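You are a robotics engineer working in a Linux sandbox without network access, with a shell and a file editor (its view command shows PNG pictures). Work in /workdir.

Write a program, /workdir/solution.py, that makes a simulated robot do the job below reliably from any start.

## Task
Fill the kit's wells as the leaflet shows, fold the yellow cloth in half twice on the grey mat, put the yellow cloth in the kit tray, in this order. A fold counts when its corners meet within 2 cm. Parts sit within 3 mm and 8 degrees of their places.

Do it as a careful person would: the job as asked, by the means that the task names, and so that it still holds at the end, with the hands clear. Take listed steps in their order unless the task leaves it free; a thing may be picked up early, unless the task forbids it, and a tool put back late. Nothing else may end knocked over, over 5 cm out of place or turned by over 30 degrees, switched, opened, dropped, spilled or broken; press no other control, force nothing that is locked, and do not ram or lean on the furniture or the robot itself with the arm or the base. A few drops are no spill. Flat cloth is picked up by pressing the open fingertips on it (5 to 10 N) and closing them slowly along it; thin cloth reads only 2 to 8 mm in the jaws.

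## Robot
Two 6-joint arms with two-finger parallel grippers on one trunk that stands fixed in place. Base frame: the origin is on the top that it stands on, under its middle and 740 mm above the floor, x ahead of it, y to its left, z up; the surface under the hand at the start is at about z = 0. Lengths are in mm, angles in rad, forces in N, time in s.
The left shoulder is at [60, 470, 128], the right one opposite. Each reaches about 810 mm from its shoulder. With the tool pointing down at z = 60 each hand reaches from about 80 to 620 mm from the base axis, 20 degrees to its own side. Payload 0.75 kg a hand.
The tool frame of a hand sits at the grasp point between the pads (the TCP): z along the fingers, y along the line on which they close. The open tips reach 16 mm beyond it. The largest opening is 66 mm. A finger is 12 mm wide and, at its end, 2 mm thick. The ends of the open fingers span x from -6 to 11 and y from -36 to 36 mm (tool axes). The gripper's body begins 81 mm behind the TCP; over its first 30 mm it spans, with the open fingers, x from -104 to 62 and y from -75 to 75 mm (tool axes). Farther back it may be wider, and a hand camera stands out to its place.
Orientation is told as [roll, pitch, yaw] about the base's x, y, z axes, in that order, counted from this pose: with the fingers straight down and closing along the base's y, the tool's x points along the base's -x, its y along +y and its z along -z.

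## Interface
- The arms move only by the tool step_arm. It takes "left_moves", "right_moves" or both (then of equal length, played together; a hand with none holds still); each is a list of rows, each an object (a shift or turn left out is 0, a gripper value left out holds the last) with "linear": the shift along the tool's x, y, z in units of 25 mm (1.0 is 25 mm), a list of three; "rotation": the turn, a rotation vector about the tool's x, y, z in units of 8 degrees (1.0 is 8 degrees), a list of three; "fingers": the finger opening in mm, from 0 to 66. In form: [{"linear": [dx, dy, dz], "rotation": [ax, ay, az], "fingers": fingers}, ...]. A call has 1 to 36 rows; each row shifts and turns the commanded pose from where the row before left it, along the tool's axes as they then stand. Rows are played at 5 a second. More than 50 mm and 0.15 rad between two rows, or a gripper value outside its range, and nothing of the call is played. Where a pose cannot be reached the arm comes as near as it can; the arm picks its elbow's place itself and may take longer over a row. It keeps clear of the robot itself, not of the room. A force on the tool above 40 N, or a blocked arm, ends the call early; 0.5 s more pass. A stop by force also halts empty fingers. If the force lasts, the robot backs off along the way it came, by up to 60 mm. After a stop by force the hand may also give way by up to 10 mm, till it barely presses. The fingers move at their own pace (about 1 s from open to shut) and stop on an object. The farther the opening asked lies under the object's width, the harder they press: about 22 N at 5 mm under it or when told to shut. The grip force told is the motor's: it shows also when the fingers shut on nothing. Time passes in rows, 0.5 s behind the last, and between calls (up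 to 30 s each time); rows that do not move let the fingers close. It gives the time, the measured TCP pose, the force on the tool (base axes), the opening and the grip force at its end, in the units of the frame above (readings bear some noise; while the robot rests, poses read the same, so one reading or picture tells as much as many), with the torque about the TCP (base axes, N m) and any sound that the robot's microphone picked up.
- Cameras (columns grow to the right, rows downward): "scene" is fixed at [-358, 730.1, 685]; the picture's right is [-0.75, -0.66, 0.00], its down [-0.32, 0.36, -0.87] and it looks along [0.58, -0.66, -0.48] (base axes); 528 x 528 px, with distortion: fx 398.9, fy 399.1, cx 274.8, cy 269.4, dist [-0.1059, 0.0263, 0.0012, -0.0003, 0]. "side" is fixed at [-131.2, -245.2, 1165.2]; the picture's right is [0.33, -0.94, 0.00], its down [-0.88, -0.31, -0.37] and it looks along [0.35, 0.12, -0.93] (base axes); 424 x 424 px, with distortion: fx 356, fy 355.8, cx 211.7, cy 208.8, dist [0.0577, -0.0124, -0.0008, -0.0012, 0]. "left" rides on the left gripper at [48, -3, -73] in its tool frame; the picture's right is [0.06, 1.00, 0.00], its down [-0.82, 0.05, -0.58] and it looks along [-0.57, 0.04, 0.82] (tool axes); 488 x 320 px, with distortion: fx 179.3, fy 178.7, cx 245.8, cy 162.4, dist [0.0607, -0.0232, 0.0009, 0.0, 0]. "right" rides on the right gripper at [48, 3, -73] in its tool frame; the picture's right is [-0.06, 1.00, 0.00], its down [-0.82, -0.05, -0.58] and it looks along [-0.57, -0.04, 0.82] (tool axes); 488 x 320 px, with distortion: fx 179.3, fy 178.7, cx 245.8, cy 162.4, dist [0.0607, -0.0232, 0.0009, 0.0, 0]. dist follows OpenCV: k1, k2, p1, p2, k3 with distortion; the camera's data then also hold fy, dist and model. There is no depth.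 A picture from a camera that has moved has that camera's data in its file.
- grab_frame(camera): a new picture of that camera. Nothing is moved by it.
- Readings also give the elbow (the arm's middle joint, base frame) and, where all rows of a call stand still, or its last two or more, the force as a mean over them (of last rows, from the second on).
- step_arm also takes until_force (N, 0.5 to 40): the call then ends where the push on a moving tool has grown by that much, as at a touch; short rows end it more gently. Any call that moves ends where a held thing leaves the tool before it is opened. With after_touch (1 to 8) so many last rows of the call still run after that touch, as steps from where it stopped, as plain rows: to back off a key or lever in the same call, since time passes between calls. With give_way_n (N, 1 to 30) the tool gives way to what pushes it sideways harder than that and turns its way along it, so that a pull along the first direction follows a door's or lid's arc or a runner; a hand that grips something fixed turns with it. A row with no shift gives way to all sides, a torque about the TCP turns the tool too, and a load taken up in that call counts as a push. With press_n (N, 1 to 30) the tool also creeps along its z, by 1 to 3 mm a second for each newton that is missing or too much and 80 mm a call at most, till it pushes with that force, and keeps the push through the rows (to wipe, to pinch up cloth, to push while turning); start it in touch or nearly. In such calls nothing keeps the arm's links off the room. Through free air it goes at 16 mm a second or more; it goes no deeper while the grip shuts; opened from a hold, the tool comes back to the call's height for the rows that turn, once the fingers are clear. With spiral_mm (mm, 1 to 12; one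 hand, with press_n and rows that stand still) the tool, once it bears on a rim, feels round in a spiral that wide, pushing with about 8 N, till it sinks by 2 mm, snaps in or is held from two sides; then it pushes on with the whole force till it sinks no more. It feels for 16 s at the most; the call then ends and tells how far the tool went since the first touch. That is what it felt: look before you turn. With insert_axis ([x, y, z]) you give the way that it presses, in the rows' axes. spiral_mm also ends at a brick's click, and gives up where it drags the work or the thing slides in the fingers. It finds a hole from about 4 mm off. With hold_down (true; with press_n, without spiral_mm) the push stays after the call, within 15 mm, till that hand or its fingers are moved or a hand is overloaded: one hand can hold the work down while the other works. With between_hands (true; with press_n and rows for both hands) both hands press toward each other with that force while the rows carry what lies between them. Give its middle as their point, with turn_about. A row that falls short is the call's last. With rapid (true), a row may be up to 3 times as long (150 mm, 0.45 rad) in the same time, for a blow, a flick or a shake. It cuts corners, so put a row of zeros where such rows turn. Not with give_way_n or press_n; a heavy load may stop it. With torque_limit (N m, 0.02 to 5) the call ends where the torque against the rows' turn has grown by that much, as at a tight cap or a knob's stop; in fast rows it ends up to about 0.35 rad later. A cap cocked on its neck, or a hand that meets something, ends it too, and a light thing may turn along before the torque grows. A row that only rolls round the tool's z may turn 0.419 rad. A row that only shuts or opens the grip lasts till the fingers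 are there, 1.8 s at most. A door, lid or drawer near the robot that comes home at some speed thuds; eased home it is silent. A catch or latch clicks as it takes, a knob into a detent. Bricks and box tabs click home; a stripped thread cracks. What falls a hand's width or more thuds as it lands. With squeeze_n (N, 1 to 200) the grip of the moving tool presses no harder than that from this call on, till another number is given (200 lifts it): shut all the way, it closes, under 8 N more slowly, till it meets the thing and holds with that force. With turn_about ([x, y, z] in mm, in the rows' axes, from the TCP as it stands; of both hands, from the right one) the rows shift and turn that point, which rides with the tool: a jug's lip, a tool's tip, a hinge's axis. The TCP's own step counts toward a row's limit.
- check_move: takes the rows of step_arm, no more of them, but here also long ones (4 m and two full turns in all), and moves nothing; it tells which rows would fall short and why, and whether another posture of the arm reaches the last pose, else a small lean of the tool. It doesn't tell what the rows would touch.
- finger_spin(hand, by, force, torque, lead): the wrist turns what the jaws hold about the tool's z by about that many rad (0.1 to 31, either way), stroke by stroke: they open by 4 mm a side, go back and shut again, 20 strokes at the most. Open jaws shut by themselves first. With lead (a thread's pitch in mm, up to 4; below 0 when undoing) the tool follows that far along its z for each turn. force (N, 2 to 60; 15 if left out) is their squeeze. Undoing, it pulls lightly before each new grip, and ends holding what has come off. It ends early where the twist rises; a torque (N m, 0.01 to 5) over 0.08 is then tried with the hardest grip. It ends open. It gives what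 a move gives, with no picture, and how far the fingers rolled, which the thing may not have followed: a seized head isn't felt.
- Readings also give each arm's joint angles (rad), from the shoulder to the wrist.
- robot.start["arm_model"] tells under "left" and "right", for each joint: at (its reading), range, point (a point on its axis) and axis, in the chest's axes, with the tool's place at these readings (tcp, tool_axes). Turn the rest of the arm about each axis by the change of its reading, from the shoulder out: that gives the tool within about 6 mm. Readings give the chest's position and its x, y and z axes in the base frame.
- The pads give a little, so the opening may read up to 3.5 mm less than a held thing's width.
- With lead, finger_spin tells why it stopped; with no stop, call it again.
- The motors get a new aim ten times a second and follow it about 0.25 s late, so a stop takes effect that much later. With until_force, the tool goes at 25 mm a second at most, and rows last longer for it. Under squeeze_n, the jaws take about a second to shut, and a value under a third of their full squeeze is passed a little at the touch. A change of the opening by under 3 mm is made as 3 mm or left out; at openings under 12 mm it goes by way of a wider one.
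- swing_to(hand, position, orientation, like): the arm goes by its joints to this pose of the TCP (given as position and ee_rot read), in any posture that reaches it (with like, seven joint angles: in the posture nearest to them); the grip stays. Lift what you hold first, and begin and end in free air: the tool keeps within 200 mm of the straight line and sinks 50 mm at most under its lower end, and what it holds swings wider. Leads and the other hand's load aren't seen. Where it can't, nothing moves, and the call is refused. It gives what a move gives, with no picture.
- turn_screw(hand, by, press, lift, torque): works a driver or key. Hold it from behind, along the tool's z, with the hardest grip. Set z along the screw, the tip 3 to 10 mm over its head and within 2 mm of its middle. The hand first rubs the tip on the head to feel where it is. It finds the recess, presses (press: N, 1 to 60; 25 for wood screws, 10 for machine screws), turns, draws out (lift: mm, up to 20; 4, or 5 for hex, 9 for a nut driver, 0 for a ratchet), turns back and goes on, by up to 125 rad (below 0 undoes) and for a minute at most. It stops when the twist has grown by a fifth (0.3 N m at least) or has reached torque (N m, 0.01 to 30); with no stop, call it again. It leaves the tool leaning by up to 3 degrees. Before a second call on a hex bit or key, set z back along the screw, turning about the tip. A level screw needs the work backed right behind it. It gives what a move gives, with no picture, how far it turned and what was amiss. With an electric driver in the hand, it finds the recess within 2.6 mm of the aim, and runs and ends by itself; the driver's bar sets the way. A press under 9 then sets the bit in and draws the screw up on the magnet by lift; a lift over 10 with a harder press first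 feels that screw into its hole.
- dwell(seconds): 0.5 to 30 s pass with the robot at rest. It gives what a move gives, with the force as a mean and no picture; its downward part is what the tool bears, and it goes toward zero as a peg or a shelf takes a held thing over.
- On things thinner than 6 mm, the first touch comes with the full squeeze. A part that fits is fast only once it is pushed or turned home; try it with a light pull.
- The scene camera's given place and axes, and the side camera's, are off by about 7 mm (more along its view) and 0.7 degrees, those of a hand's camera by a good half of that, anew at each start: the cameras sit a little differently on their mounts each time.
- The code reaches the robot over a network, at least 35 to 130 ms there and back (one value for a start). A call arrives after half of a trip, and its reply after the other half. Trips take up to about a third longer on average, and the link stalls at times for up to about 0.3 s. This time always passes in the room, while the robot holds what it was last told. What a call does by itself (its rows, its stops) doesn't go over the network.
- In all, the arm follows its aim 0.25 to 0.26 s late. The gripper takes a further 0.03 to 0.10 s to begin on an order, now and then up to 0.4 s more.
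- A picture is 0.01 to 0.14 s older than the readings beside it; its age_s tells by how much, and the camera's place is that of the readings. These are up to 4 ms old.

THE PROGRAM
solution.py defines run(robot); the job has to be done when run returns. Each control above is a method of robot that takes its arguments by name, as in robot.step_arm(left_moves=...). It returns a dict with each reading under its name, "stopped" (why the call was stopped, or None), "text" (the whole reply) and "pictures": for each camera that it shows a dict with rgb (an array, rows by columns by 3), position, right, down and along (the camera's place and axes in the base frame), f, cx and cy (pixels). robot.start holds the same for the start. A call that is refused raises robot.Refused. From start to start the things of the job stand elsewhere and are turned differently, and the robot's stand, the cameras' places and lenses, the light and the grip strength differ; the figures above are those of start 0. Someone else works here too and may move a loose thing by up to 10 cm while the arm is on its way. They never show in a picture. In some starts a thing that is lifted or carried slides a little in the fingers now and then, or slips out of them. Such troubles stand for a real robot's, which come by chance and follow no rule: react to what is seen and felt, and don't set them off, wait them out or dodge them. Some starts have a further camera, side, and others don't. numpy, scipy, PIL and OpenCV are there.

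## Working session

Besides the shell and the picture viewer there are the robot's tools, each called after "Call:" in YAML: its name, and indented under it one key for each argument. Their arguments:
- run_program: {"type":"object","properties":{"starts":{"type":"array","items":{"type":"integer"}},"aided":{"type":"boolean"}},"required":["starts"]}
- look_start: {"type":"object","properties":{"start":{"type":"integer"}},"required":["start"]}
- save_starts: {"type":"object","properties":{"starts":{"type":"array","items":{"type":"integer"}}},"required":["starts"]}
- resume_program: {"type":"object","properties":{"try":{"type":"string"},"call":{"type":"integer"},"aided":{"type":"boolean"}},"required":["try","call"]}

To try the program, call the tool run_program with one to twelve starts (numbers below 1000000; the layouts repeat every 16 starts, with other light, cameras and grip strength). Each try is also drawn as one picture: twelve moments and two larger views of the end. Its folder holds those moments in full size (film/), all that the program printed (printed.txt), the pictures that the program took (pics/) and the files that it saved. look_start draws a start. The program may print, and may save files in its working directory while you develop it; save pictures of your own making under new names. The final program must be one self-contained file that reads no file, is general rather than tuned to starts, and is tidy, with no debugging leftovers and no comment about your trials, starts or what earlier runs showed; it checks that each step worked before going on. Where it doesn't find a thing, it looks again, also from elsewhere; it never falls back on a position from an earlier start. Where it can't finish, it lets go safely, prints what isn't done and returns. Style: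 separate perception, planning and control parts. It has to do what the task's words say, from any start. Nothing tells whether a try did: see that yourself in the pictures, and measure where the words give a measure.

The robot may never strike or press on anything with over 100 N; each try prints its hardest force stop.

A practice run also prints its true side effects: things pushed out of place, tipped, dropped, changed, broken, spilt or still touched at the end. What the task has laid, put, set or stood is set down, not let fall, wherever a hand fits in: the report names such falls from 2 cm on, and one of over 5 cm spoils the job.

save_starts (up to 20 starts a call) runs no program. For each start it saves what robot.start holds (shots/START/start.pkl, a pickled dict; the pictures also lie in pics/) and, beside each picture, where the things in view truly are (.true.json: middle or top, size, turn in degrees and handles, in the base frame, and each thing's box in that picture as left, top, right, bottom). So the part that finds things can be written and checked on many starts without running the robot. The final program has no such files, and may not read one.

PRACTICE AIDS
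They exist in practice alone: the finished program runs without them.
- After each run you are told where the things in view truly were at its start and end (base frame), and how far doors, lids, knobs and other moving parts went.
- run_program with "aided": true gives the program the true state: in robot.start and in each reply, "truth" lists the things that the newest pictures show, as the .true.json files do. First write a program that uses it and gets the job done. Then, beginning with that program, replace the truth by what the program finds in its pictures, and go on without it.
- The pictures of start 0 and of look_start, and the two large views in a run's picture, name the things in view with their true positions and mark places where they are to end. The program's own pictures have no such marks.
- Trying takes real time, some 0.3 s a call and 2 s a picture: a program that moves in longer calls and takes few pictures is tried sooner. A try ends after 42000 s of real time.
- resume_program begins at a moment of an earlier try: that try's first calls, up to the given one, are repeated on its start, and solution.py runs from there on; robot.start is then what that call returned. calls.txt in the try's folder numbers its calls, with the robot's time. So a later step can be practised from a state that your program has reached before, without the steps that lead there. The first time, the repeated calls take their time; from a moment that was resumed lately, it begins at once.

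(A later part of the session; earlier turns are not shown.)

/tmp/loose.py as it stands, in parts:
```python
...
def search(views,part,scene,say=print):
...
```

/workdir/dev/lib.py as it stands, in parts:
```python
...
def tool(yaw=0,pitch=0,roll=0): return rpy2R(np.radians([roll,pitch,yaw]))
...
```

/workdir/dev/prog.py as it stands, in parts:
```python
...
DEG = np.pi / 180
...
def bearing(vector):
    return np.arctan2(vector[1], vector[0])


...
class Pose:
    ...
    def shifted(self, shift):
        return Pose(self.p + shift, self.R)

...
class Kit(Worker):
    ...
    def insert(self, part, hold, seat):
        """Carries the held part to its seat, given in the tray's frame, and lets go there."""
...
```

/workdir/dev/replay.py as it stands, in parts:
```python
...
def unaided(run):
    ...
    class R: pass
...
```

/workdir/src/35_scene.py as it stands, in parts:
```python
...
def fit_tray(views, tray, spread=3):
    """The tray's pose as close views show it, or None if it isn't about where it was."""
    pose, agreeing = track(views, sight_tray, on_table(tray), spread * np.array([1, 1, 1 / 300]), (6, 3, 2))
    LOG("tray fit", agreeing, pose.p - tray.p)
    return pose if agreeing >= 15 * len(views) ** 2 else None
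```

View /tmp/a.png

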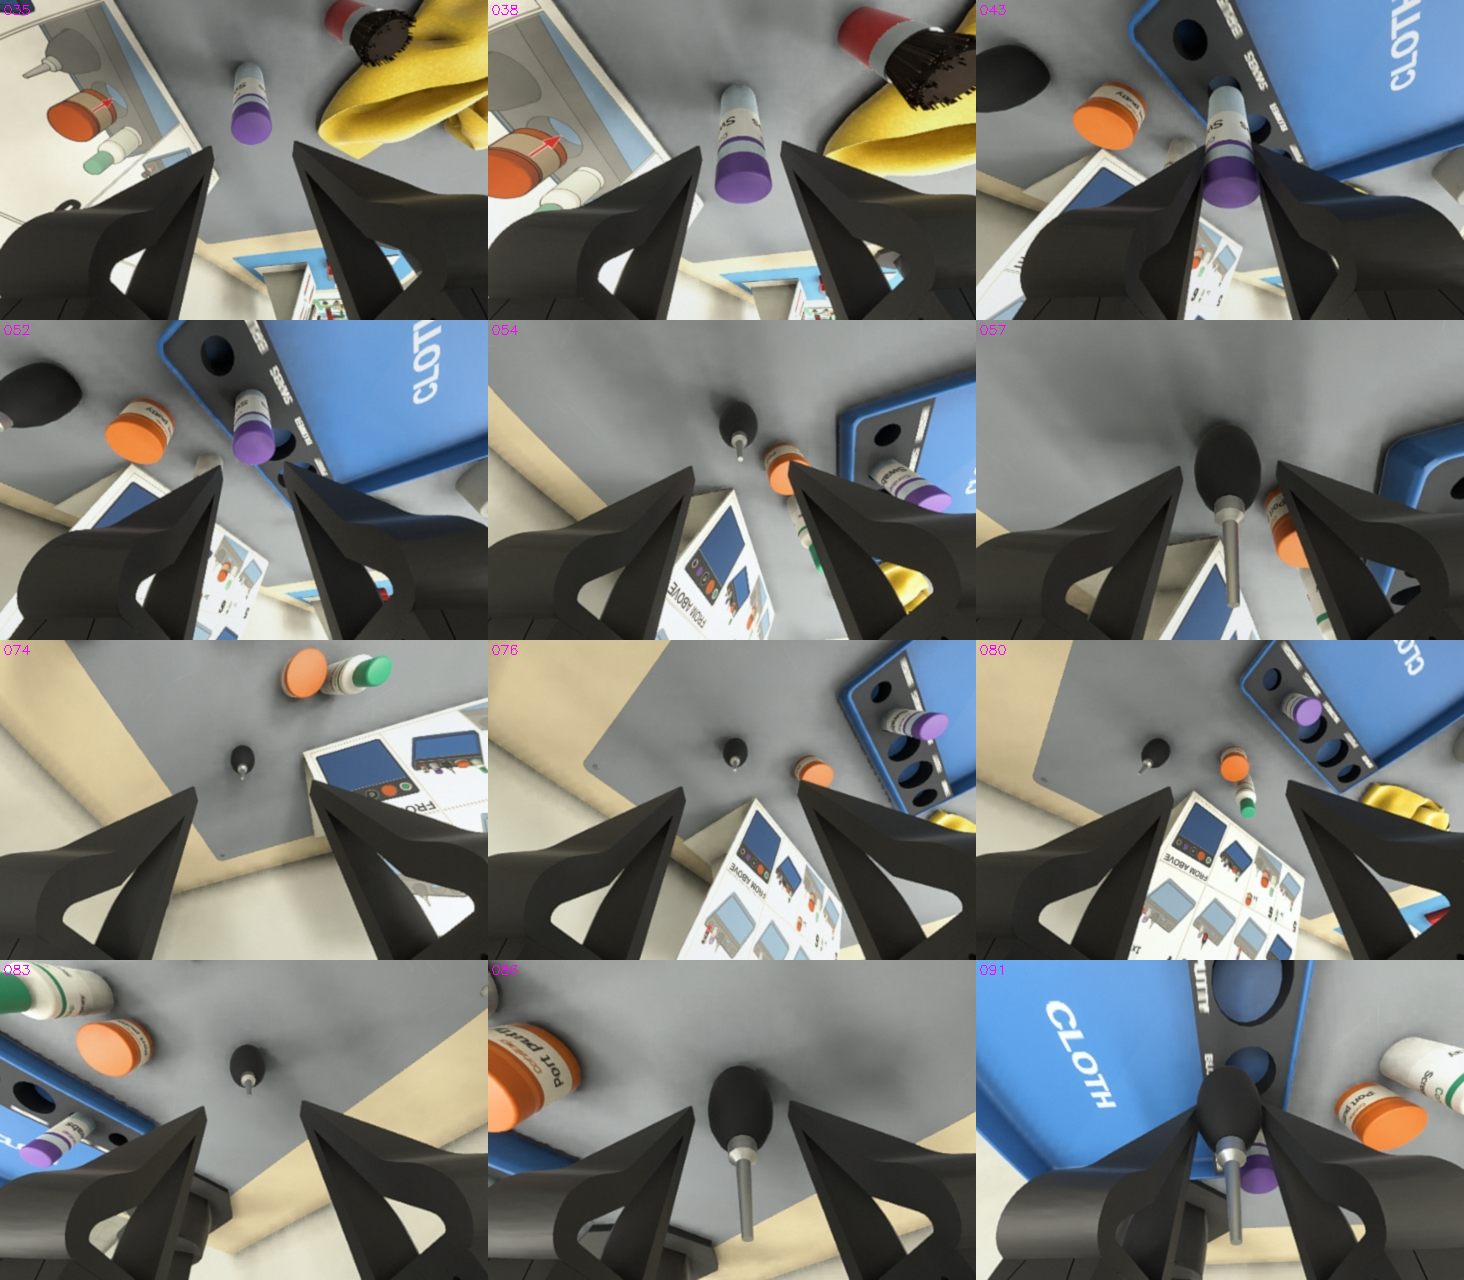

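View /tmp/b.png

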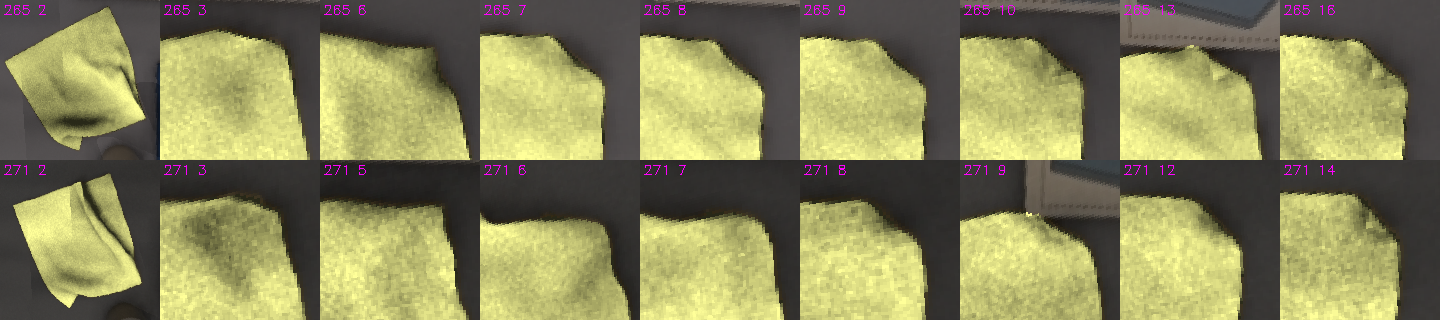

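```bash
cd /workdir; sed -n 95,215p src/35_scene.py; cat > /tmp/a.py <<'E'
import sys; sys.path.insert(0,'/workdir/dev')
from replay import *
arms,sc,views,looks=unaided('065_start269')
print('tray',sc.tray.p,bearing(sc.tray.R[:,0])/DEG)
P.LOG=lambda *a: print('    ',*[np.round(x,1) if isinstance(x,np.ndarray) else x for x in a])
moved=sc.tray.shifted(-44*X)
for v in views[16:34]:
    print(v.pic,np.round(v.tool.p))
    for t in (sc.tray,moved): fit_tray([v],t)
E
python3 /tmp/a.py
```

```text
class Scene:
    """What is known of the things on the table, and the tool poses of grasps that have missed."""
    tray: Pose = None
    mat: Pose = None
    leaflet: Pose = None
    parts: dict = field(default_factory=dict)
    seated: list = field(default_factory=list)
    missed: list = field(default_factory=list)

    def set_tray(self, tray):
        """Gives the tray a new pose; the parts in its wells go with it."""
        for part in self.seated:
            self.parts[part] = tray * self.tray.inverse() * self.parts[part]
        self.tray = tray

    def is_seated(self, part):
        miss = (self.tray * part.well).inverse() * self.parts[part]
        return norm(miss.p[:2]) < 5 and miss.p[2] < 11 and not miss.leans

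    def floor_at(self, point):
        return TRAY_FLOOR * (abs(self.tray.inverse()(point)[:2]) < TRAY_INSIDE).all()

    def let_down(self, part, pose):
        """The part's pose moved along z till it rests on the table; in the tray it may lie higher than the floor."""
        lowest, floor = pose(part.hull)[:, 2].min(), self.floor_at(pose(part.mark_middle))
        return pose.shifted((floor - lowest) * (lowest < floor or not floor) * Z)


def turned_onto_mat(view, mat):
    """The view's pose, turned by up to some degrees so that the mat lies where the view shows it."""
    turns = grid(*[np.arange(-7, 7.1, 1) * DEG] * 3)
    matrices = Rotation.from_rotvec(turns).as_matrix()
    scores = likeness(view, MAT_TEMPLATE, lambda points: (mat(points) - view.pose.p) @ matrices + view.pose.p)
    scores = scores - 0.1 * (norm(turns) / DEG) ** 2
    return view.pose.nudged(np.r_[0, 0, 0, turns[scores > scores.max() - 1].mean(0)])


def adjust(arms, views, fingers, landmarks, reaches):
    """Fits the arms' errors and the poses of landmarks, given as {sighter: pose}, to all views at once.

    Sets the errors and the views' poses; gives the landmarks' poses and how many of their edge points agree in each view.
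    """
    count = len(Arm.ERROR_SPREAD) * len(arms)
    spread = np.r_[np.tile(Arm.ERROR_SPREAD, len(arms)), [50, 50, 0.2] * len(landmarks)]
    x = np.r_[np.concatenate([arm.errors for arm in arms.values()]), np.zeros(3 * len(landmarks))]

    def unpack(x):
        errors = dict(zip(arms, x[:count].reshape(len(arms), -1)))
        cameras = [arms[v.hand].true_pose(v.joints, errors[v.hand]) * arms[v.hand].true_mount(errors[v.hand]) for v in views]
        return errors, cameras, [on_table(pose)(move) for pose, move in zip(landmarks.values(), x[count:].reshape(-1, 3))]

    def misses(x):
        errors, cameras, poses = unpack(x)
        result = [np.concatenate([seen.misses(view, pose.inverse() * camera) for seen, pose in zip(found, poses)])
                  for found, view, camera in zip(sightings, views, cameras)]
        return result + [2 * seen.misses(view, arms[view.hand].true_mount(errors[view.hand])) for view, seen in fingers]

    poses = list(landmarks.values())
    for reach in reaches:
        sightings = [[sighter(view, pose.inverse() * view.pose, reach) for sighter, pose in zip(landmarks, poses)] for view in views]
        x = robust_fit(lambda x: np.concatenate(misses(x)), x, 0, spread, reach / 6, rounds=3)
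        errors, _, poses = unpack(x)
        set_errors(arms, views, errors)
    return poses, np.array([(abs(found) < 0.7).sum() for found in misses(x)[:len(views)]])


def set_errors(arms, views, errors):
    """Gives the arms these errors, and their views the poses that follow."""
    for hand, arm in arms.items():
        arm.errors = errors[hand]
    for view in views:
        view.pose = arms[view.hand].true_pose(view.joints) * arms[view.hand].true_mount()
        view.hide_fingers(arms[view.hand].true_mount())


def calibrate(arms, views):
    """Finds mat, tray and leaflet in the hands' views, and the arms' errors with which all views agree; None if they don't."""
    def fit_mat(mat, errors):
        set_errors(arms, views, errors)
        for view in views:
            view.pose = turned_onto_mat(view, mat)
        (mat,), agreeing = adjust(arms, views, fingers, {sight_mat: mat}, (12, 8, 4))
        return agreeing.sum(), mat, {hand: arm.errors for hand, arm in arms.items()}

    fingers, first_errors = [], {}
    for hand, arm in arms.items():
        own = [view for view in views if view.hand == hand]
        seen, twist = sight_fingers(own, arm.mount)
        fingers.append((own[0], seen))
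        first_errors[hand] = np.r_[np.zeros(13), twist]
    set_errors(arms, views, first_errors)
    guess = search_table(views, MAT_TEMPLATE, np.arange(120, 420, 15), np.arange(-220, 100, 15), np.arange(-12, 13, 4) * DEG)
    fits = [fit_mat(guess.shifted(shift * X), first_errors) for shift in (0, 50, -50, 100, -100)]
    LOG("mats", [(int(fit[0]), round(fit[1].p[0])) for fit in fits])
    for _, mat, errors in sorted(fits, key=lambda fit: -fit[0]):
        for _ in range(2):
            _, mat, errors = fit_mat(mat, errors)
        (mat, tray), agreeing = adjust(arms, views, fingers, {sight_mat: mat, sight_tray: find_tray(views)}, (8, 5, 2.5))
        LOG("agreeing", agreeing.sum())
        if all(agreeing[[view.hand == hand for view in views]].sum() > 650 for hand in arms):
            return Scene(tray, mat, find_leaflet(views))
    return None


def find_leaflet(views):
    return search_table(views, LEAFLET_TEMPLATE, np.arange(380, 640, 12), np.arange(-320, 240, 16), np.arange(-15, 16, 5) * DEG)


def find_tray(views):
    return search_table(views, TRAY_TEMPLATE, np.arange(0, 420, 24), np.arange(-420, 330, 24), np.arange(-180, 180, 12) * DEG, tries=6)


def fit_tray(views, tray, spread=3):
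    """The tray's pose as close views show it, or None if it isn't about where it was."""
    pose, agreeing = track(views, sight_tray, on_table(tray), spread * np.array([1, 1, 1 / 300]), (6, 3, 2))
    LOG("tray fit", agreeing, pose.p - tray.p)
    return pose if agreeing >= 15 * len(views) ** 2 else None
tray [ 131.7 -219.     0. ] 0.15803633639999096
035 [344.   5. 120.]
     tray fit 0 [0. 0. 0.]
     tray fit 0 [0. 0. 0.]
038 [345.   6.  73.]
     tray fit 0 [0. 0. 0.]
     tray fit 0 [0. 0. 0.]
043 [ 232. -274.  113.]
     tray fit 71 [ 0.2 -0.2  0. ]
     tray fit 12 [-0.9 -0.8  0. ]
052 [ 234. -275.  122.]
     tray fit 115 [0.7 1.2 0. ]
     tray fit 13 [-0.6  1.2  0. ]
054 [ 369. -373.  132.]
     tray fit 46 [ 0.1 -1.2  0. ]
     tray fit 12 [ 1.1 -1.2  0. ]
057 [ 369. -370.   47.]
     tray fit 4 [0.3 0.5 0. ]
     tray fit 0 [0. 0. 0.]
074 [ 343. -362.  221.]
     tray fit 0 [0. 0. 0.]
     tray fit 0 [0. 0. 0.]
076 [ 352. -394.  220.]
     tray fit 23 [-0.8  0.3  0. ]
     tray fit 158 [0.5 0.8 0. ]
080 [ 262. -329.  234.]
     tray fit 26 [0.1 0.5 0. ]
     tray fit 173 [0.7 0.5 0. ]
083 [ 373. -382.  143.]
     tray fit 10 [0.1 0.2 0. ]
     tray fit 56 [2.1 1.2 0. ]
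086 [ 369. -383.   49.]
     tray fit 1 [-0.1 -0.   0. ]
     tray fit 1 [1. 0. 0.]
091 [ 171. -235.   88.]
     tray fit 6 [1.4 0.3 0. ]
     tray fit 44 [0.9 1.4 0. ]
104 [ 343. -374.  215.]
     tray fit 0 [0. 0. 0.]
     tray fit 0 [0. 0. 0.]
106 [ 351. -406.  216.]
     tray fit 21 [-0.8  0.2  0. ]
     tray fit 149 [0.5 0.7 0. ]
109 [ 259. -332.  230.]
     tray fit 25 [0.6 1.2 0. ]
     tray fit 165 [1.1 1.1 0. ]
112 [ 369. -385.  137.]
     tray fit 10 [-0.2  0.7  0. ]
     tray fit 63 [1.4 1.7 0. ]
114 [ 368. -387.   48.]
     tray fit 2 [-1.   0.6  0. ]
     tray fit 0 [0. 0. 0.]
120 [ 170. -234.   89.]
     tray fit 8 [1.4 0.2 0. ]
     tray fit 48 [0.8 1.5 0. ]
```

```bash
cd /workdir; grep -h "RESULT\|EDGE" runs/064_start171/log.txt | cut -c1-230; cat > /tmp/b.py <<'E'
import re,glob,ast
for f in sorted(sum((glob.glob(f'runs/{r}_start*/log.txt') for r in '038 039 040 041 042 043 044 059 060 063 064'.split()),[])):
    out=[]
    for l in open(f):
        m=re.search(r"RESULT (.*?) pairs .*\| seen (\d+) (\[[^]]*\]) (\S+) (\S+)",l)
        if m:
            if m[1]=='first fold': break
            k={'pull':'p','spread away':'A','spread near':'N','slide away':'a','slide near':'n'}.get(m[1],m[1][:2]); out.append(f'{k}{m[2]}'); last=m
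    if out: print(f.split('/')[1].replace('_start',':'),' '.join(out),'|',last[5])
E
python3 /tmp/b.py
```

```text
[161 218s] RESULT first fold pairs [6, 8, 296, 296, 299, 299] C [[-134, 148, 3], [-127, -148, 10], [-128, -151, 5], [-127, 148, 1]] 12.0 | seen 49 [148, 149, 295, 297] 1.0 2.6 ok
[197 276s] RESULT second fold pairs [7, 7, 10, 10, 16, 16] C [[-110, -95, 7], [-111, -81, 1], [-117, -82, 2], [-116, -88, 4]] 20.0 | seen 26 [145, 153, 154, 160] 4.1 9.6 not
```

```bash
cd /workdir; cut -c1-220 runs/059_start228/log.txt | grep -v "tray fit\|touch\|bare" | sed -n '/MOVE pull/,$p' | head -36; grep -n "def LOOKED\|def looked" -A22 dev/harness.py dev/job.py | head -60; sed -n 20,143p src/55_cloth_plans.py
```

```text
[366 689s] MOVE pull -4 {'left': (array([217.7, 183.2,   0.1]), array([   0.,    0., -100.]), array([   0.,    0., -100.]))}
[382 710s] LOOK pull 4 [[109, 274, 1], [147, 100, 3], [375, 46, 1], [397, 341, 1]] [179, 234, 296, 296, 348, 351] 0.79 30.0 | seen 76 [169, 280, 313, 314] 20.5 15.3 not
[382 710s] PULL [112.2 119.2   0. ] [ -20.4 -193.9    0. ] c1@40 m0.05 13
[382 710s] not clear between
[382 710s] MOVE pull -23 {'left': (array([123. , 126.5,   1.9]), array([-25., -25., -93.]), array([-33., -33., -88.]))}
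[398 737s] LOOK pull 4 [[-5, 145, 1], [143, -78, 3], [370, -19, 1], [270, 257, 1]] [235, 268, 293, 297, 359, 409] 0.93 27.0 | seen 92 [274, 281, 294, 296] 4.4 44.3 not
[398 737s] PULL [269.8 252.6   0. ] [126.3 106.2   0. ] c3@4 m0.85 16
[398 737s] MOVE pull -3 {'left': (array([261.8, 238.6,   0.1]), array([   0.,    0., -100.]), array([   0.,    0., -100.]))}
[414 758s] LOOK pull 4 [[106, 310, 1], [156, 22, 10], [411, 59, 1], [398, 355, 1]] [258, 293, 296, 296, 396, 412] 0.96 17.0 | seen 93 [273, 291, 293, 303] 6.3 8.6 not
[414 758s] PULL [155.7  22.    0. ] [-57.6 -48.1   0. ] c1@1 m0.86 18
[414 758s] MOVE pull -4 {'left': (array([166.3,  36.1,   0.7]), array([-12.,   0., -99.]), array([-12.,   0., -99.]))}
[430 779s] LOOK pull 4 [[69, 268, 1], [107, -24, 10], [398, 18, 1], [359, 309, 1]] [293, 294, 294, 295, 414, 418] 1.0 10.0 | seen 95 [290, 291, 294, 294] 2.1 2.3 ok
[430 779s] MOVE first fold -41 {'right': (array([248.2,  16.4,   0.1]), array([   0.,    0., -100.]), array([   0.,    0., -100.])), 'left': (array([217.2, 266.9,   0.1]), array([   0.,    0., -100.]), array([   0.,    0
[444 809s] pinched r 9N gap 2.9 l 10N gap 4.9
[459 833s] RESULT first fold pairs [7, 7, 294, 295, 297, 297] C [[-135, 146, 3], [-130, -148, 12], [-129, -148, 5], [-128, 149, 2]] 13.0 | seen 49 [148, 150, 295, 301] 1.5 3.5 ok
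[459 833s] MOVE second fold -75 {'left': (array([156.2, 151.4,   0.1]), array([   0.,    0., -100.]), array([   0.,    0., -100.])), 'right': (array([249.3,  80.5,   1.9]), array([-28.,  22., -93.]), array([-28.,  22., -
[472 859s] pinched r 6N gap 3.4
[476 868s] pinched l 0N gap 4.7 r -1N gap 3.4
[478 868s] second fold pinch [[-114, -88, 3], [114, -85, 12], [115, -88, 6], [-115, -85, 2]] [[1, -57, 16], [3, 57, 18]] [4.7, 3.4] 34.0
[494 893s] RESULT second fold pairs [2, 6, 6, 8, 9, 12] C [[-106, -94, 7], [-104, -84, 1], [-109, -88, 2], [-106, -91, 6]] 13.0 | seen 25 [149, 151, 152, 153] 2.4 3.2 ok
[496 894s] MOVE stow -17 {'right': (array([160.3,  32.4,   4.2]), array([  9.,  15., -98.]), array([   0.,    0., -100.]))}
[507 909s] stands r [-0.7 -0.8 -0.2]
[510 910s] clasp down [[-150, -75, 7], [-148, -66, 1], [-151, -69, 2], [-150, -73, 6]] [[0, 0, 2]] [37.4] 13.0
[511 912s] pinched r 1N gap 5.5
[513 912s] stow pinch [[-129, -74, 7], [-128, -65, 1], [-133, -68, 2], [-131, -72, 6]] [[0, 0, 5]] [5.5] 18.0
[527 929s] RESULT stow pairs [2, 3, 6, 7, 8, 9] C [[-137, -69, 11], [-137, -62, 5], [-140, -63, 6], [-138, -67, 10]] 17.0 | seen 25 [148, 148, 150, 151] 1.9 2.4 ok
[527 929s] PRINT Done: the wells are filled, and the cloth is folded twice and lies in the tray.
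[527 929s] real 3441
dev/job.py:19:    def looked(c,n):
dev/job.py-20-        idx=[i for i,x in enumerate(r.calls) if x['name']=='grab_frame'][-n]; C=r.off(r.corners()); t=r.truth['yellow cloth']; s,sk,st=c.outline.shape()
dev/job.py-21-        m=r.made; r.made=None; kind=m.kind if m else 'none'; r.keep['looks'].append((kind,idx,len(r.calls)))
dev/job.py-22-        seen=('| seen',round(c.outline.area/900),ints(s),round(sk/DEG,1),round(st,1),'ok' if c.outline.has_form(c.form) else 'not')
dev/job.py-23-        if kind in ('first fold','second fold','smooth','stow'):
dev/job.py-24-            end,way=(np.mean([s.poses[i](TIP) for s in m.sweeps.values()],0) for i in (-1,-2)); laid=placed(*end[:2],bearing(end-way))
dev/job.py-25-            r.say('RESULT',kind,'pairs',ints(apart(r)),'C',ints(laid.inverse()(C)),t['top_z'],*seen)
dev/job.py-26-        else: r.say('LOOK',kind,n,ints(C),ints(apart(r)),t['lies_open'],t['top_z'],*seen)
dev/job.py-27-        if after: after(r,c,kind)
dev/job.py-28-        if r.time>cap and (c.form==0 or c.spoilt): raise TimeUp
dev/job.py-29-    def snap(tag):
dev/job.py-30-        m=r.move; sw=m.sweeps
dev/job.py-31-        if not (tag in ('second fold pinch','clasp down','smooth pinch','stow pinch','smooth land') or (tag.endswith('pinch') and not m.force)): return
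dev/job.py-32-        n0=len(r.calls); [r.d.look(n) for n in (min(sw),'scene')]; r.keep['snaps'].append((tag,n0,len(r.calls))); C=r.off(r.corners())
dev/job.py-33-        if m.kind=='second fold':
dev/job.py-34-            a,b=(sw[n].poses[1 if tag.endswith(('tent','down','sunk','pinch')) else -1](TIP) for n in ('left','right')); f=line_across(a,b)[0]
dev/job.py-35-        elif m.kind in ('smooth','stow'):
dev/job.py-36-            p=r.d.hands['right'].pose; f=placed(*p(TIP)[:2],bearing(-sw['right'].side*p.R[:,1]))
dev/job.py-37-        else: f=Pose()
dev/job.py-38-        r.say(tag,ints(f.inverse()(C)),[ints(f.inverse()(r.d.hands[n].pose(TIP))) for n in sorted(sw)],[r.d.hands[n].gap for n in sorted(sw)],r.truth['yellow cloth']['top_z'])
dev/job.py-39-    P.survey,P.Cloth.make,P.WHICH,P.LOOKED,P.SNAP=survey,make,which,looked,snap
dev/job.py-40-def job(cap=1e9,after=None,before=None):
dev/job.py-41-    def body(r):
    """
    point: np.ndarray
    inner: np.ndarray
    play: float = 0.0
    level: bool = False
    tilt: float = 0.0


@dataclass
class Sweep:
    """The tool poses of one hand from its pinch to its release; side is that of the inner finger along the tool's y."""
    poses: list
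    surfaces: list
    side: int
    gap: float
    merit: float


def rate(room, ease=1.0):
    """What it costs to have this little room round an arm, and this little ease in its joints."""
    return room - 16 + 30 * np.minimum(ease - 0.3, 0) - 1e3 * ((room < 2) | (ease < 0.04))


class Choices:
    """All ways in which a hand can stand at each of its stops, and how good they are by room and reach."""

    def __init__(self, arm, scene, stops, gap, side):
        self.side, self.gap, self.stages = side, gap, []
        for stop in stops:
            body = tips = hand_points(gap if stop is stops[0] else 8)
            if stop is stops[-1] and self.stages:
                body = np.r_[body, hand_points(RELEASE_GAP + 5)[::2] - side * DRAW_OFF * Y]
            leans = FREE_LEANS if self.stages and not stop.level else LEVEL_LEANS
            stances = np.array([(*lean, turn) for lean in leans for turn in {0, -stop.play, stop.play}])
            yaw = bearing(side * stop.inner) - np.pi / 2
            poses = [tool_pose(stop.point, yaw + turn, pitch, side * (stop.tilt - toward)) * Pose(-TIP) for pitch, toward, turn in stances]
            lowest = 0.1 if self.stages else stop.point[2] + 0.1
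            poses = [pose.shifted(max(lowest - pose(tips)[:, 2].min(), 0) * Z) for pose in poses]
            joints = np.array([arm.joints(pose) for pose in poses])
            ease = np.array([arm.margin(q) for q in joints])
            kept = np.flatnonzero(ease >= min(0.04, ease.max()))
            poses, surfaces = [poses[index] for index in kept], np.float32([arm.surfaces(q, body) for q in joints[kept]])
            merit = rate(self.room(scene, surfaces), ease[kept]) - 5 * norm(stances[kept] * [1, 1.5, 3])
            if not self.stages:
                above = [arm.joints(pose.shifted(HOVER * Z)) for pose in poses]
                merit += rate(self.room(scene, np.array([arm.surfaces(q, body) for q in above])), np.array([arm.margin(q) for q in above])) / 2
                merit -= 20 * stances[kept, 0] ** 2
            good = np.argsort(-merit)[:40]
            self.stages.append(([poses[index] for index in good], joints[kept][good], surfaces[good], merit[good], stances[kept, 0][good]))

    @staticmethod
    def room(scene, surfaces):
        return room_for(scene, np.maximum(surfaces[:, 0], [-np.inf, -np.inf, 0]))

    def best(self, stiffness, others=None):
        """The best sweep, if twisting the cloth costs stiffness and the other arm has these surfaces at the stops."""
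        totals, trails, last = np.zeros(1), [[]], None
        for index, (_, joints, surfaces, merit, pitches) in enumerate(self.stages):
            if others is not None:
                merit = merit + rate(room_beside(others[index], surfaces))
            table = totals[:, None] + merit
            if last is not None:
                steps = abs(last[0][:, None] - joints)[..., 3:].max(-1)
                table = table - 6 * steps - 1e3 * (steps > 2.6) - stiffness * abs(last[1][:, None] - pitches)
            totals, trails, last = table.max(0), [trails[before] + [choice] for choice, before in enumerate(table.argmax(0))], (joints, pitches)
        chosen = list(zip(self.stages, trails[totals.argmax()]))
        return Sweep([stage[0][choice] for stage, choice in chosen], [stage[2][choice] for stage, choice in chosen],
                     self.side, self.gap, totals.max())


def merit_of(sweeps):
    return sum(sweep.merit for sweep in sweeps.values())


def best_sweeps(arms, scene, stops, gap, stiffness):
    """The best way to take one hand, or both together, through their stops, leaning as room and reach need."""
    choices = {name: [Choices(arms[name], scene, own, gap, side) for side in (1, -1)] for name, own in stops.items()}

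    def best(name, others=None):
        return max((choice.best(stiffness, others) for choice in choices[name]), key=lambda sweep: sweep.merit)

    alone = {name: best(name) for name in stops}
    if len(stops) == 1 or merit_of(alone) < IMPOSSIBLE:
        return alone
    plans = []
    for first, second in itertools.permutations(stops):
        plan = {first: best(first, [[stop.point + np.outer(np.arange(0, 240, 20), Z)] * 2 for stop in stops[second]])}
        for name, other in ((second, first), (first, second), (second, first)):
            plan[name] = best(name, plan[other].surfaces)
        plans.append(plan)
    return max(plans, key=merit_of)


def is_clear_between(arms, scene, sweeps):
    """Whether there is room and reach on the legs from stop to stop too."""
    paths = joint_paths(arms, {name: sweep.poses for name, sweep in sweeps.items()}, 200)
    surfaces = {name: np.array([arms[name].surfaces(q, hand_points(8)) for q in path]) for name, path in paths.items()}
    if len(sweeps) == 2 and min(room_beside(*pair) for pair in zip(*surfaces.values())) <= 0:
        return False
    return all(Choices.room(scene, surfaces[name]).min() > 0 and min(map(arms[name].margin, path)) > -0.1 for name, path in paths.items())


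def plan_sweeps(arms, scene, stops, gap, stiffness=0.0):
    """The sweeps through the stops; None if there is no room or reach for them."""
    for part in ({name: own[:1] for name, own in stops.items()}, stops):
        sweeps = best_sweeps(arms, scene, part, gap, stiffness)
        if merit_of(sweeps) < IMPOSSIBLE:
            return None
    if not is_clear_between(arms, scene, sweeps):
        LOG("not clear between")
        return None
    return sweeps


# ======================================================================================
# Planning: what to do with the cloth
# ======================================================================================

SPREAD_GAP, FOLD_GAP, ARCH_GAP, STOW_GAP = 42, 44, 62, 38
# How far and how high the strip's closed edge is drawn to arch it, and at which heights, try by try, its open edge is pinched then.
ARCH_DRAW, ARCH_TOP, ARCH_PINCHES, ARCH_INSETS = 45, 22, (17, 15, 19), {"right": 14, "left": 18}
# How far from the packet's free end the inner finger stands to clasp its fold, and the tilt that takes the outer one under it.
CLASP_REACH, CLASP_TILT = 130, 10 * DEG
# Where the folded edge is laid, the best place first, and the way there: x in that place's frame, z, and a swerve and a tilt in degrees.
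```

```bash
cd /workdir; cat > /tmp/b.py <<'E'
import re,glob,ast
for f in sorted(sum((glob.glob(f'runs/{r}_start*/log.txt') for r in '038 039 040 041 042 043 044 059 060 063 064'.split()),[])):
    out=[]
    for l in open(f):
        if 'RESULT first fold' in l: break
        m=re.search(r"LOOK (.*?) \d+ \[\[.*\| seen (\d+) (\[[^]]*\]) (\S+) (\S+)",l)
        if m:
            k={'pull':'p','spread away':'A','spread near':'N','slide away':'a','slide near':'n'}.get(m[1],'-'); out.append(f'{k}{m[2]}'); last=m
    if out: print(f.split('/')[1].replace('_start',':'),' '.join(out[1:]),'|',last[5])
E
python3 /tmp/b.py; sed -n 148,254p src/55_cloth_plans.py
```

```text
038:129 p55 p82 N82 a91 n91 a96 | 3.8
038:130 p57 p81 N87 a92 n92 a96 | 2.8
038:131 p64 p64 p64 p64 p64 p87 N78 a88 n90 a94 | 4.0
038:132 p77 p91 p93 p95 | 2.8
038:133 p53 p63 A75 N83 a91 n95 | 7.8
038:134 p65 p75 p79 p81 p81 N92 a96 -95 | 3.3
038:135 p64 p87 -85 A86 n96 p96 | 3.6
038:136 p58 p73 p78 p77 p82 p82 N85 a96 | 3.5
038:137 p71 p82 p92 p95 | 3.4
038:138 p59 p76 p81 p85 N87 a93 n94 a96 | 7.2
038:139 p65 p88 A87 n95 | 5.7
039:140 p60 p82 p83 N87 a96 | 3.0
039:141 p51 p69 p79 N86 a94 | 7.3
039:142 p77 p89 A87 n96 | 2.7
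039:143 p66 p83 A86 n95 | 3.5
039:144 p76 p89 A87 n96 | 3.0
039:145 p51 p79 N86 a96 | 2.5
039:146 p57 p74 p85 N84 a93 n96 | 5.9
039:147 p65 p80 N86 a95 | 3.9
039:148 p74 p94 p94 | 6.4
039:149 p51 p52 p69 N87 a91 n90 a96 | 2.8
039:150 p57 p70 p78 N87 a96 | 4.5
040:151 p64 p85 A87 n96 | 3.7
040:152 p54 p59 p71 p75 p74 p75 A90 n95 | 6.1
040:154 p61 p73 p82 p84 N87 a94 n93 a96 | 7.8
040:155 p68 p90 p96 | 3.0
040:156 p60 p84 N87 a96 | 3.6
040:157 p51 p70 p78 N88 a97 | 3.8
040:158 p78 p90 A86 n96 | 2.8
040:159 p66 p81 A86 n94 | 9.1
040:160 p76 p89 A86 n95 | 3.2
040:161 p56 p76 p87 p89 N93 a95 | 2.7
040:162 p57 p73 p86 N87 a90 n90 a94 p94 p96 | 2.5
041:163 p60 p80 A86 n95 | 5.1
041:164 p75 p94 p94 | 6.2
041:165 p54 p61 p68 N86 a93 n93 a96 | 3.5
041:166 p68 p74 p80 N86 a96 | 4.0
041:167 p64 p82 A86 n95 | 5.3
041:168 p53 p69 p81 N87 a95 | 3.2
041:169 p70 p81 A78 n87 a86 n93 p94 p96 p95 | 12.1
041:170 p54 p73 p84 N86 a93 n93 a96 | 3.4
041:171 p64 p89 A87 n96 | 2.8
041:172 p60 p84 -84 N92 a96 | 2.8
041:173 p51 p70 p67 p73 p69 p83 A75 N86 a94 | 8.7
041:174 p77 p91 p95 | 5.2
042:175 p66 p83 A86 n92 a92 n96 | 3.6
042:176 p77 p89 A90 n96 | 5.4
042:177 p50 p78 N91 a96 | 4.4
042:178 p57 p82 N86 a93 n93 a96 | 3.7
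042:179 p66 p90 p94 p95 | 3.0
042:180 p75 p94 | 2.8
042:181 p50 p58 -59 p71 p74 N87 a87 n86 a93 p96 | 4.2
042:182 p67 p76 p79 N87 a95 | 4.0
042:183 p64 p82 A87 n95 | 4.0
042:184 p55 p71 p83 N87 a92 n90 a96 | 4.7
042:185 p70 p81 A86 n95 | 6.3
042:186 p58 p73 p84 N84 a92 n90 a94 p97 | 2.7
043:187 p61 p90 A86 n95 | 3.0
043:188 p61 p83 N87 a94 n93 a96 | 3.2
043:189 p51 p69 p82 N86 a94 n93 a96 | 2.6
043:190 p78 p90 A87 n96 | 4.3
043:191 p65 p82 A77 n87 a87 n91 p90 p95 p96 p95 N80 a87 n94 | 14.6
043:192 p76 p89 A94 | 6.6
043:193 p51 p75 p81 N87 a95 | 3.4
043:194 p54 p78 N87 a94 n94 a96 | 2.9
043:195 p66 p81 N87 a92 n96 | 4.0
043:196 p76 p95 | 2.8
043:197 p52 p59 A74 N87 a94 n95 p97 | 3.3
043:198 p65 p75 p80 N86 a95 | 4.3
044:199 p65 p83 A88 n97 | 4.6
044:200 p57 p71 p77 p82 N88 a93 n96 | 5.9
044:201 p70 p83 p92 p94 | 3.1
044:202 p60 p74 p78 p77 p83 A85 n87 a87 n87 A89 n95 | 8.8
044:203 p65 p95 | 2.5
044:204 p61 p84 N87 a95 p97 | 3.3
044:205 p53 p71 p77 N87 a95 | 4.1
044:206 p78 p89 A86 n96 | 3.0
044:207 p66 p78 p94 | 7.6
044:208 p77 p88 A86 n94 a92 n95 p96 | 10.2
044:209 p51 p82 N87 a94 n93 a96 | 3.3
044:210 p54 p78 N87 a92 n92 a96 | 3.2
059:228 p76 p92 p93 p95 | 2.3
059:229 p46 p53 p61 p63 p65 A72 N86 a94 n93 a96 | 3.1
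059:230 p62 p70 p79 N86 a93 n92 a95 | 3.5
059:231 p64 p71 A76 n86 a89 n93 p96 | 2.2
059:232 p55 p71 p81 N91 a95 | 3.9
059:233 p71 p83 p92 p94 | 3.1
059:234 p46 p74 A81 n87 a87 n87 A91 n95 | 4.5
059:235 p67 p91 p95 | 2.2
059:236 p59 p84 N87 a96 | 2.6
059:237 p51 p70 p82 N87 a95 | 2.9
059:238 p77 p89 A86 n95 | 3.1
059:239 p66 p77 A71 p86 N84 a90 n95 | 6.5
060:228  | 46.0
060:230  | 17.0
060:232  | 57.8
060:234  | 28.4
060:235  | 40.9
060:236  | 55.9
060:237  | 65.6
060:240 p76 p88 A86 n95 | 4.1
060:241 p56 p88 N87 a96 | 3.2
060:242 p58 p83 N87 a91 n89 a91 p90 N85 a94 n93 a96 | 3.6
060:243 p61 p80 A85 n95 | 4.1
060:249 p70 p83 p92 p95 | 2.6
063:171 p64 p87 A87 n95 | 3.8
063:180 p76 p92 p93 p95 | 3.8
063:194 p54 p54 p69 p75 N86 a95 n95 | 2.8
063:196 p76 p95 | 2.9
063:203 p64 p89 -88 A86 n96 | 3.6
063:251 p64 p89 A86 n95 | 3.3
063:253 p53 p74 p77 p78 p82 N87 a93 n93 a97 | 5.0
063:254 p79 p90 p95 p97 | 2.7
063:255 p66 p79 A85 n94 a95 | 7.1
063:256 p75 p90 A86 n95 | 3.5
063:259 p62 p81 A86 n95 | 5.2
063:260 p76 p89 A86 n95 | 3.4
064:171 p64 p90 p96 | 2.7
064:180 p74 p90 A85 n96 | 4.8
064:194 p56 p81 N87 a94 n93 a96 | 2.3
064:196 p77 p88 A86 n90 a92 n96 p96 -92 -92 p95 | 8.6
064:203 p64 p88 A86 n96 | 5.2
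064:251 p64 p90 p95 | 2.4
064:253 p50 p72 p77 N86 a95 | 3.5
064:254 p78 p90 p96 | 4.1
064:255 p66 p75 p94 p95 N87 a95 | 5.1
064:256 p75 p90 A87 n95 | 4.5
064:259 p62 p81 A86 n95 | 6.3
064:260 p77 p87 p93 p95 | 2.5
BEHIND_FOLD = -57 * X
OPENING_PLACE = np.array([230.0, 140.0, 0.0])


@dataclass
class Move:
    """Something to do with the cloth: the hands' sweeps, where its middle will lie then, and how hard the fingertips press at first."""
    kind: str
    sweeps: dict
    middle: np.ndarray
    force: float

    @property
    def is_drag(self):
        """Whether the cloth is only drawn over the table, from one stop to another."""
        return all(len(sweep.poses) == 2 for sweep in self.sweeps.values())

    @property
    def summit(self):
        """The number of the highest stop, at which the cloth is left a moment to come to rest."""
        return int(np.argmax([pose(TIP)[2] for pose in next(iter(self.sweeps.values())).poses]))


def turning(start, end, share):
    return heading(bearing(start) + share * wrap(bearing(end) - bearing(start)))


def line_across(start, end):
    """A frame midway between two points with its y toward the second, and half their distance."""
    return placed(*(start + end)[:2] / 2, bearing(np.cross(end - start, Z))), norm(end - start) / 2


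def middle_line(outline, way):
    """The same for the line that halves the cloth across this way."""
    tips = outline.quad(way)
    return line_across(*(tips[[0, 3]] + tips[[1, 2]]) / 2)


def gate_of(scene):
    """A frame in the gap between the mast and the nearest part in its well, with its x on the way into the tray's bay."""
    part = min(PARTS, key=lambda part: norm(scene.tray(part.well.p)))
    well = at_height(scene.tray(part.well.p), 0)
    return line_across(ROBOT_FOOTPRINTS[0][2] * unit(well), well - part.radius * unit(well))[0]


def edge_options(outline, creased):
    """Pairs of corners to lift the cloth by, anticlockwise, those first that are likeliest to be the ends of one of its edges.

    Each comes with whether that is sure, which it isn't near the creased places.
    """
    corners, options = outline.corners(), []
    merits = {corner: corner.merit * all(norm((corner.tip - place)[:2]) > 70 for place in creased) for corner in corners}
    for first, second in itertools.permutations(corners, 2):
        edge, way = outline.edge(first, second), unit(second.tip - first.tip)
        if len(edge) <= len(outline.points) / 2 and 225 < norm(second.tip - first.tip) < 345:
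            passed = max([c.merit for c in corners if 0 < (c.place - first.place) % len(outline.points) < len(edge) + 30], default=0)
            bow = abs(np.cross(edge - first.tip, way)[:, 2]).max()
            straight, whole = np.exp(-(bow / 30) ** 2), np.exp(-((norm(np.diff(edge, axis=0)).sum() - CLOTH_SIDE) / 30) ** 2)
            sure = min(merits[first], merits[second]) > 0.45 + 0.2 * way[1] and bow < 24 and whole > 0.5
            options.append((merits[first] + merits[second] + straight + whole - 0.5 * passed + sure * (3 - way[1] / 2), first, second, sure))
    return [option[1:] for option in sorted(options, key=lambda option: -option[0])]


def spread_stops(pinches, place):
    """Stops that lift the cloth till it hangs from both hands, and lay it out along a frame's x, with the held edge tucked in at its origin."""
    way = np.sign(place.R[0, 0])
    ends = np.array([pinches[name].point for name in ("right", "left")])
    across, half, stops = unit(ends[1] - ends[0]), norm(ends[1] - ends[0]) / 2, {}
    inner = np.sign(pinches["left"].inner @ np.cross(across, Z)) * way * place.R[:, 0]
    path = [(-268, 300), (-258, 240), (-215, 218), (-113, 105), (-40, 25), (0, 6)]
    for name, side in (("right", -1), ("left", 1)):
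        pinch = pinches[name]
        halfway = (ends.mean(0) + place(path[0][0] * X)) / 2 + side * (half - 3) * turning(across, way * place.R[:, 1], 0.5)
        stops[name] = [pinch, Stop(pinch.point - side * 3 * across + 70 * Z, pinch.inner, 20 * DEG),
                       Stop(halfway + 220 * Z, turning(pinch.inner, inner, 0.5), 20 * DEG)]
        stops[name] += [Stop(place([x, way * side * half, z]), inner) for x, z in path]
    return stops


def folding_stops(line, spots, place, way):
    """Stops that pinch the cloth at spots along a frame's y, lift it till its halves hang together, and lay it down by a way to a place.

    Its free end brushes the table in passing and so trails flat, and the rest comes down drawn tight.
    With a swerve the left hand starts farther back, turned by that angle about the right one, and so brushes longer.
    With a tilt it bends the layers less on their way to the table, so that they are less staggered.
    """
    stops = {}
    for name, y in spots.items():
        slack = y - np.sign(y)
        stops[name] = [Stop(line(y * Y), -line.R[:, 0]), Stop(line([0, slack, 153]), -line.R[:, 0])]
        for x, z, swerve, tilt in way:
            frame, tilt = place * placed(x, spots["right"], swerve * DEG), tilt * DEG * (name == "left")
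            stops[name].append(Stop(frame([0, slack - spots["right"], z]), -frame.R[:, 0], level=z < 30 or tilt > 0, tilt=tilt))
    return stops


def skimming(layers):
    """How far above the table the fingertips begin to feel for the top one of so many layers."""
    return (1.5 + 2 * layers) * Z if layers else 0 * Z


def in_a_row(made, kind):
    return len(list(itertools.takewhile(lambda move: move.startswith(kind), made[::-1])))


class ClothPlanner:
    """Gives the moves for which there is room and reach, the best first."""
```

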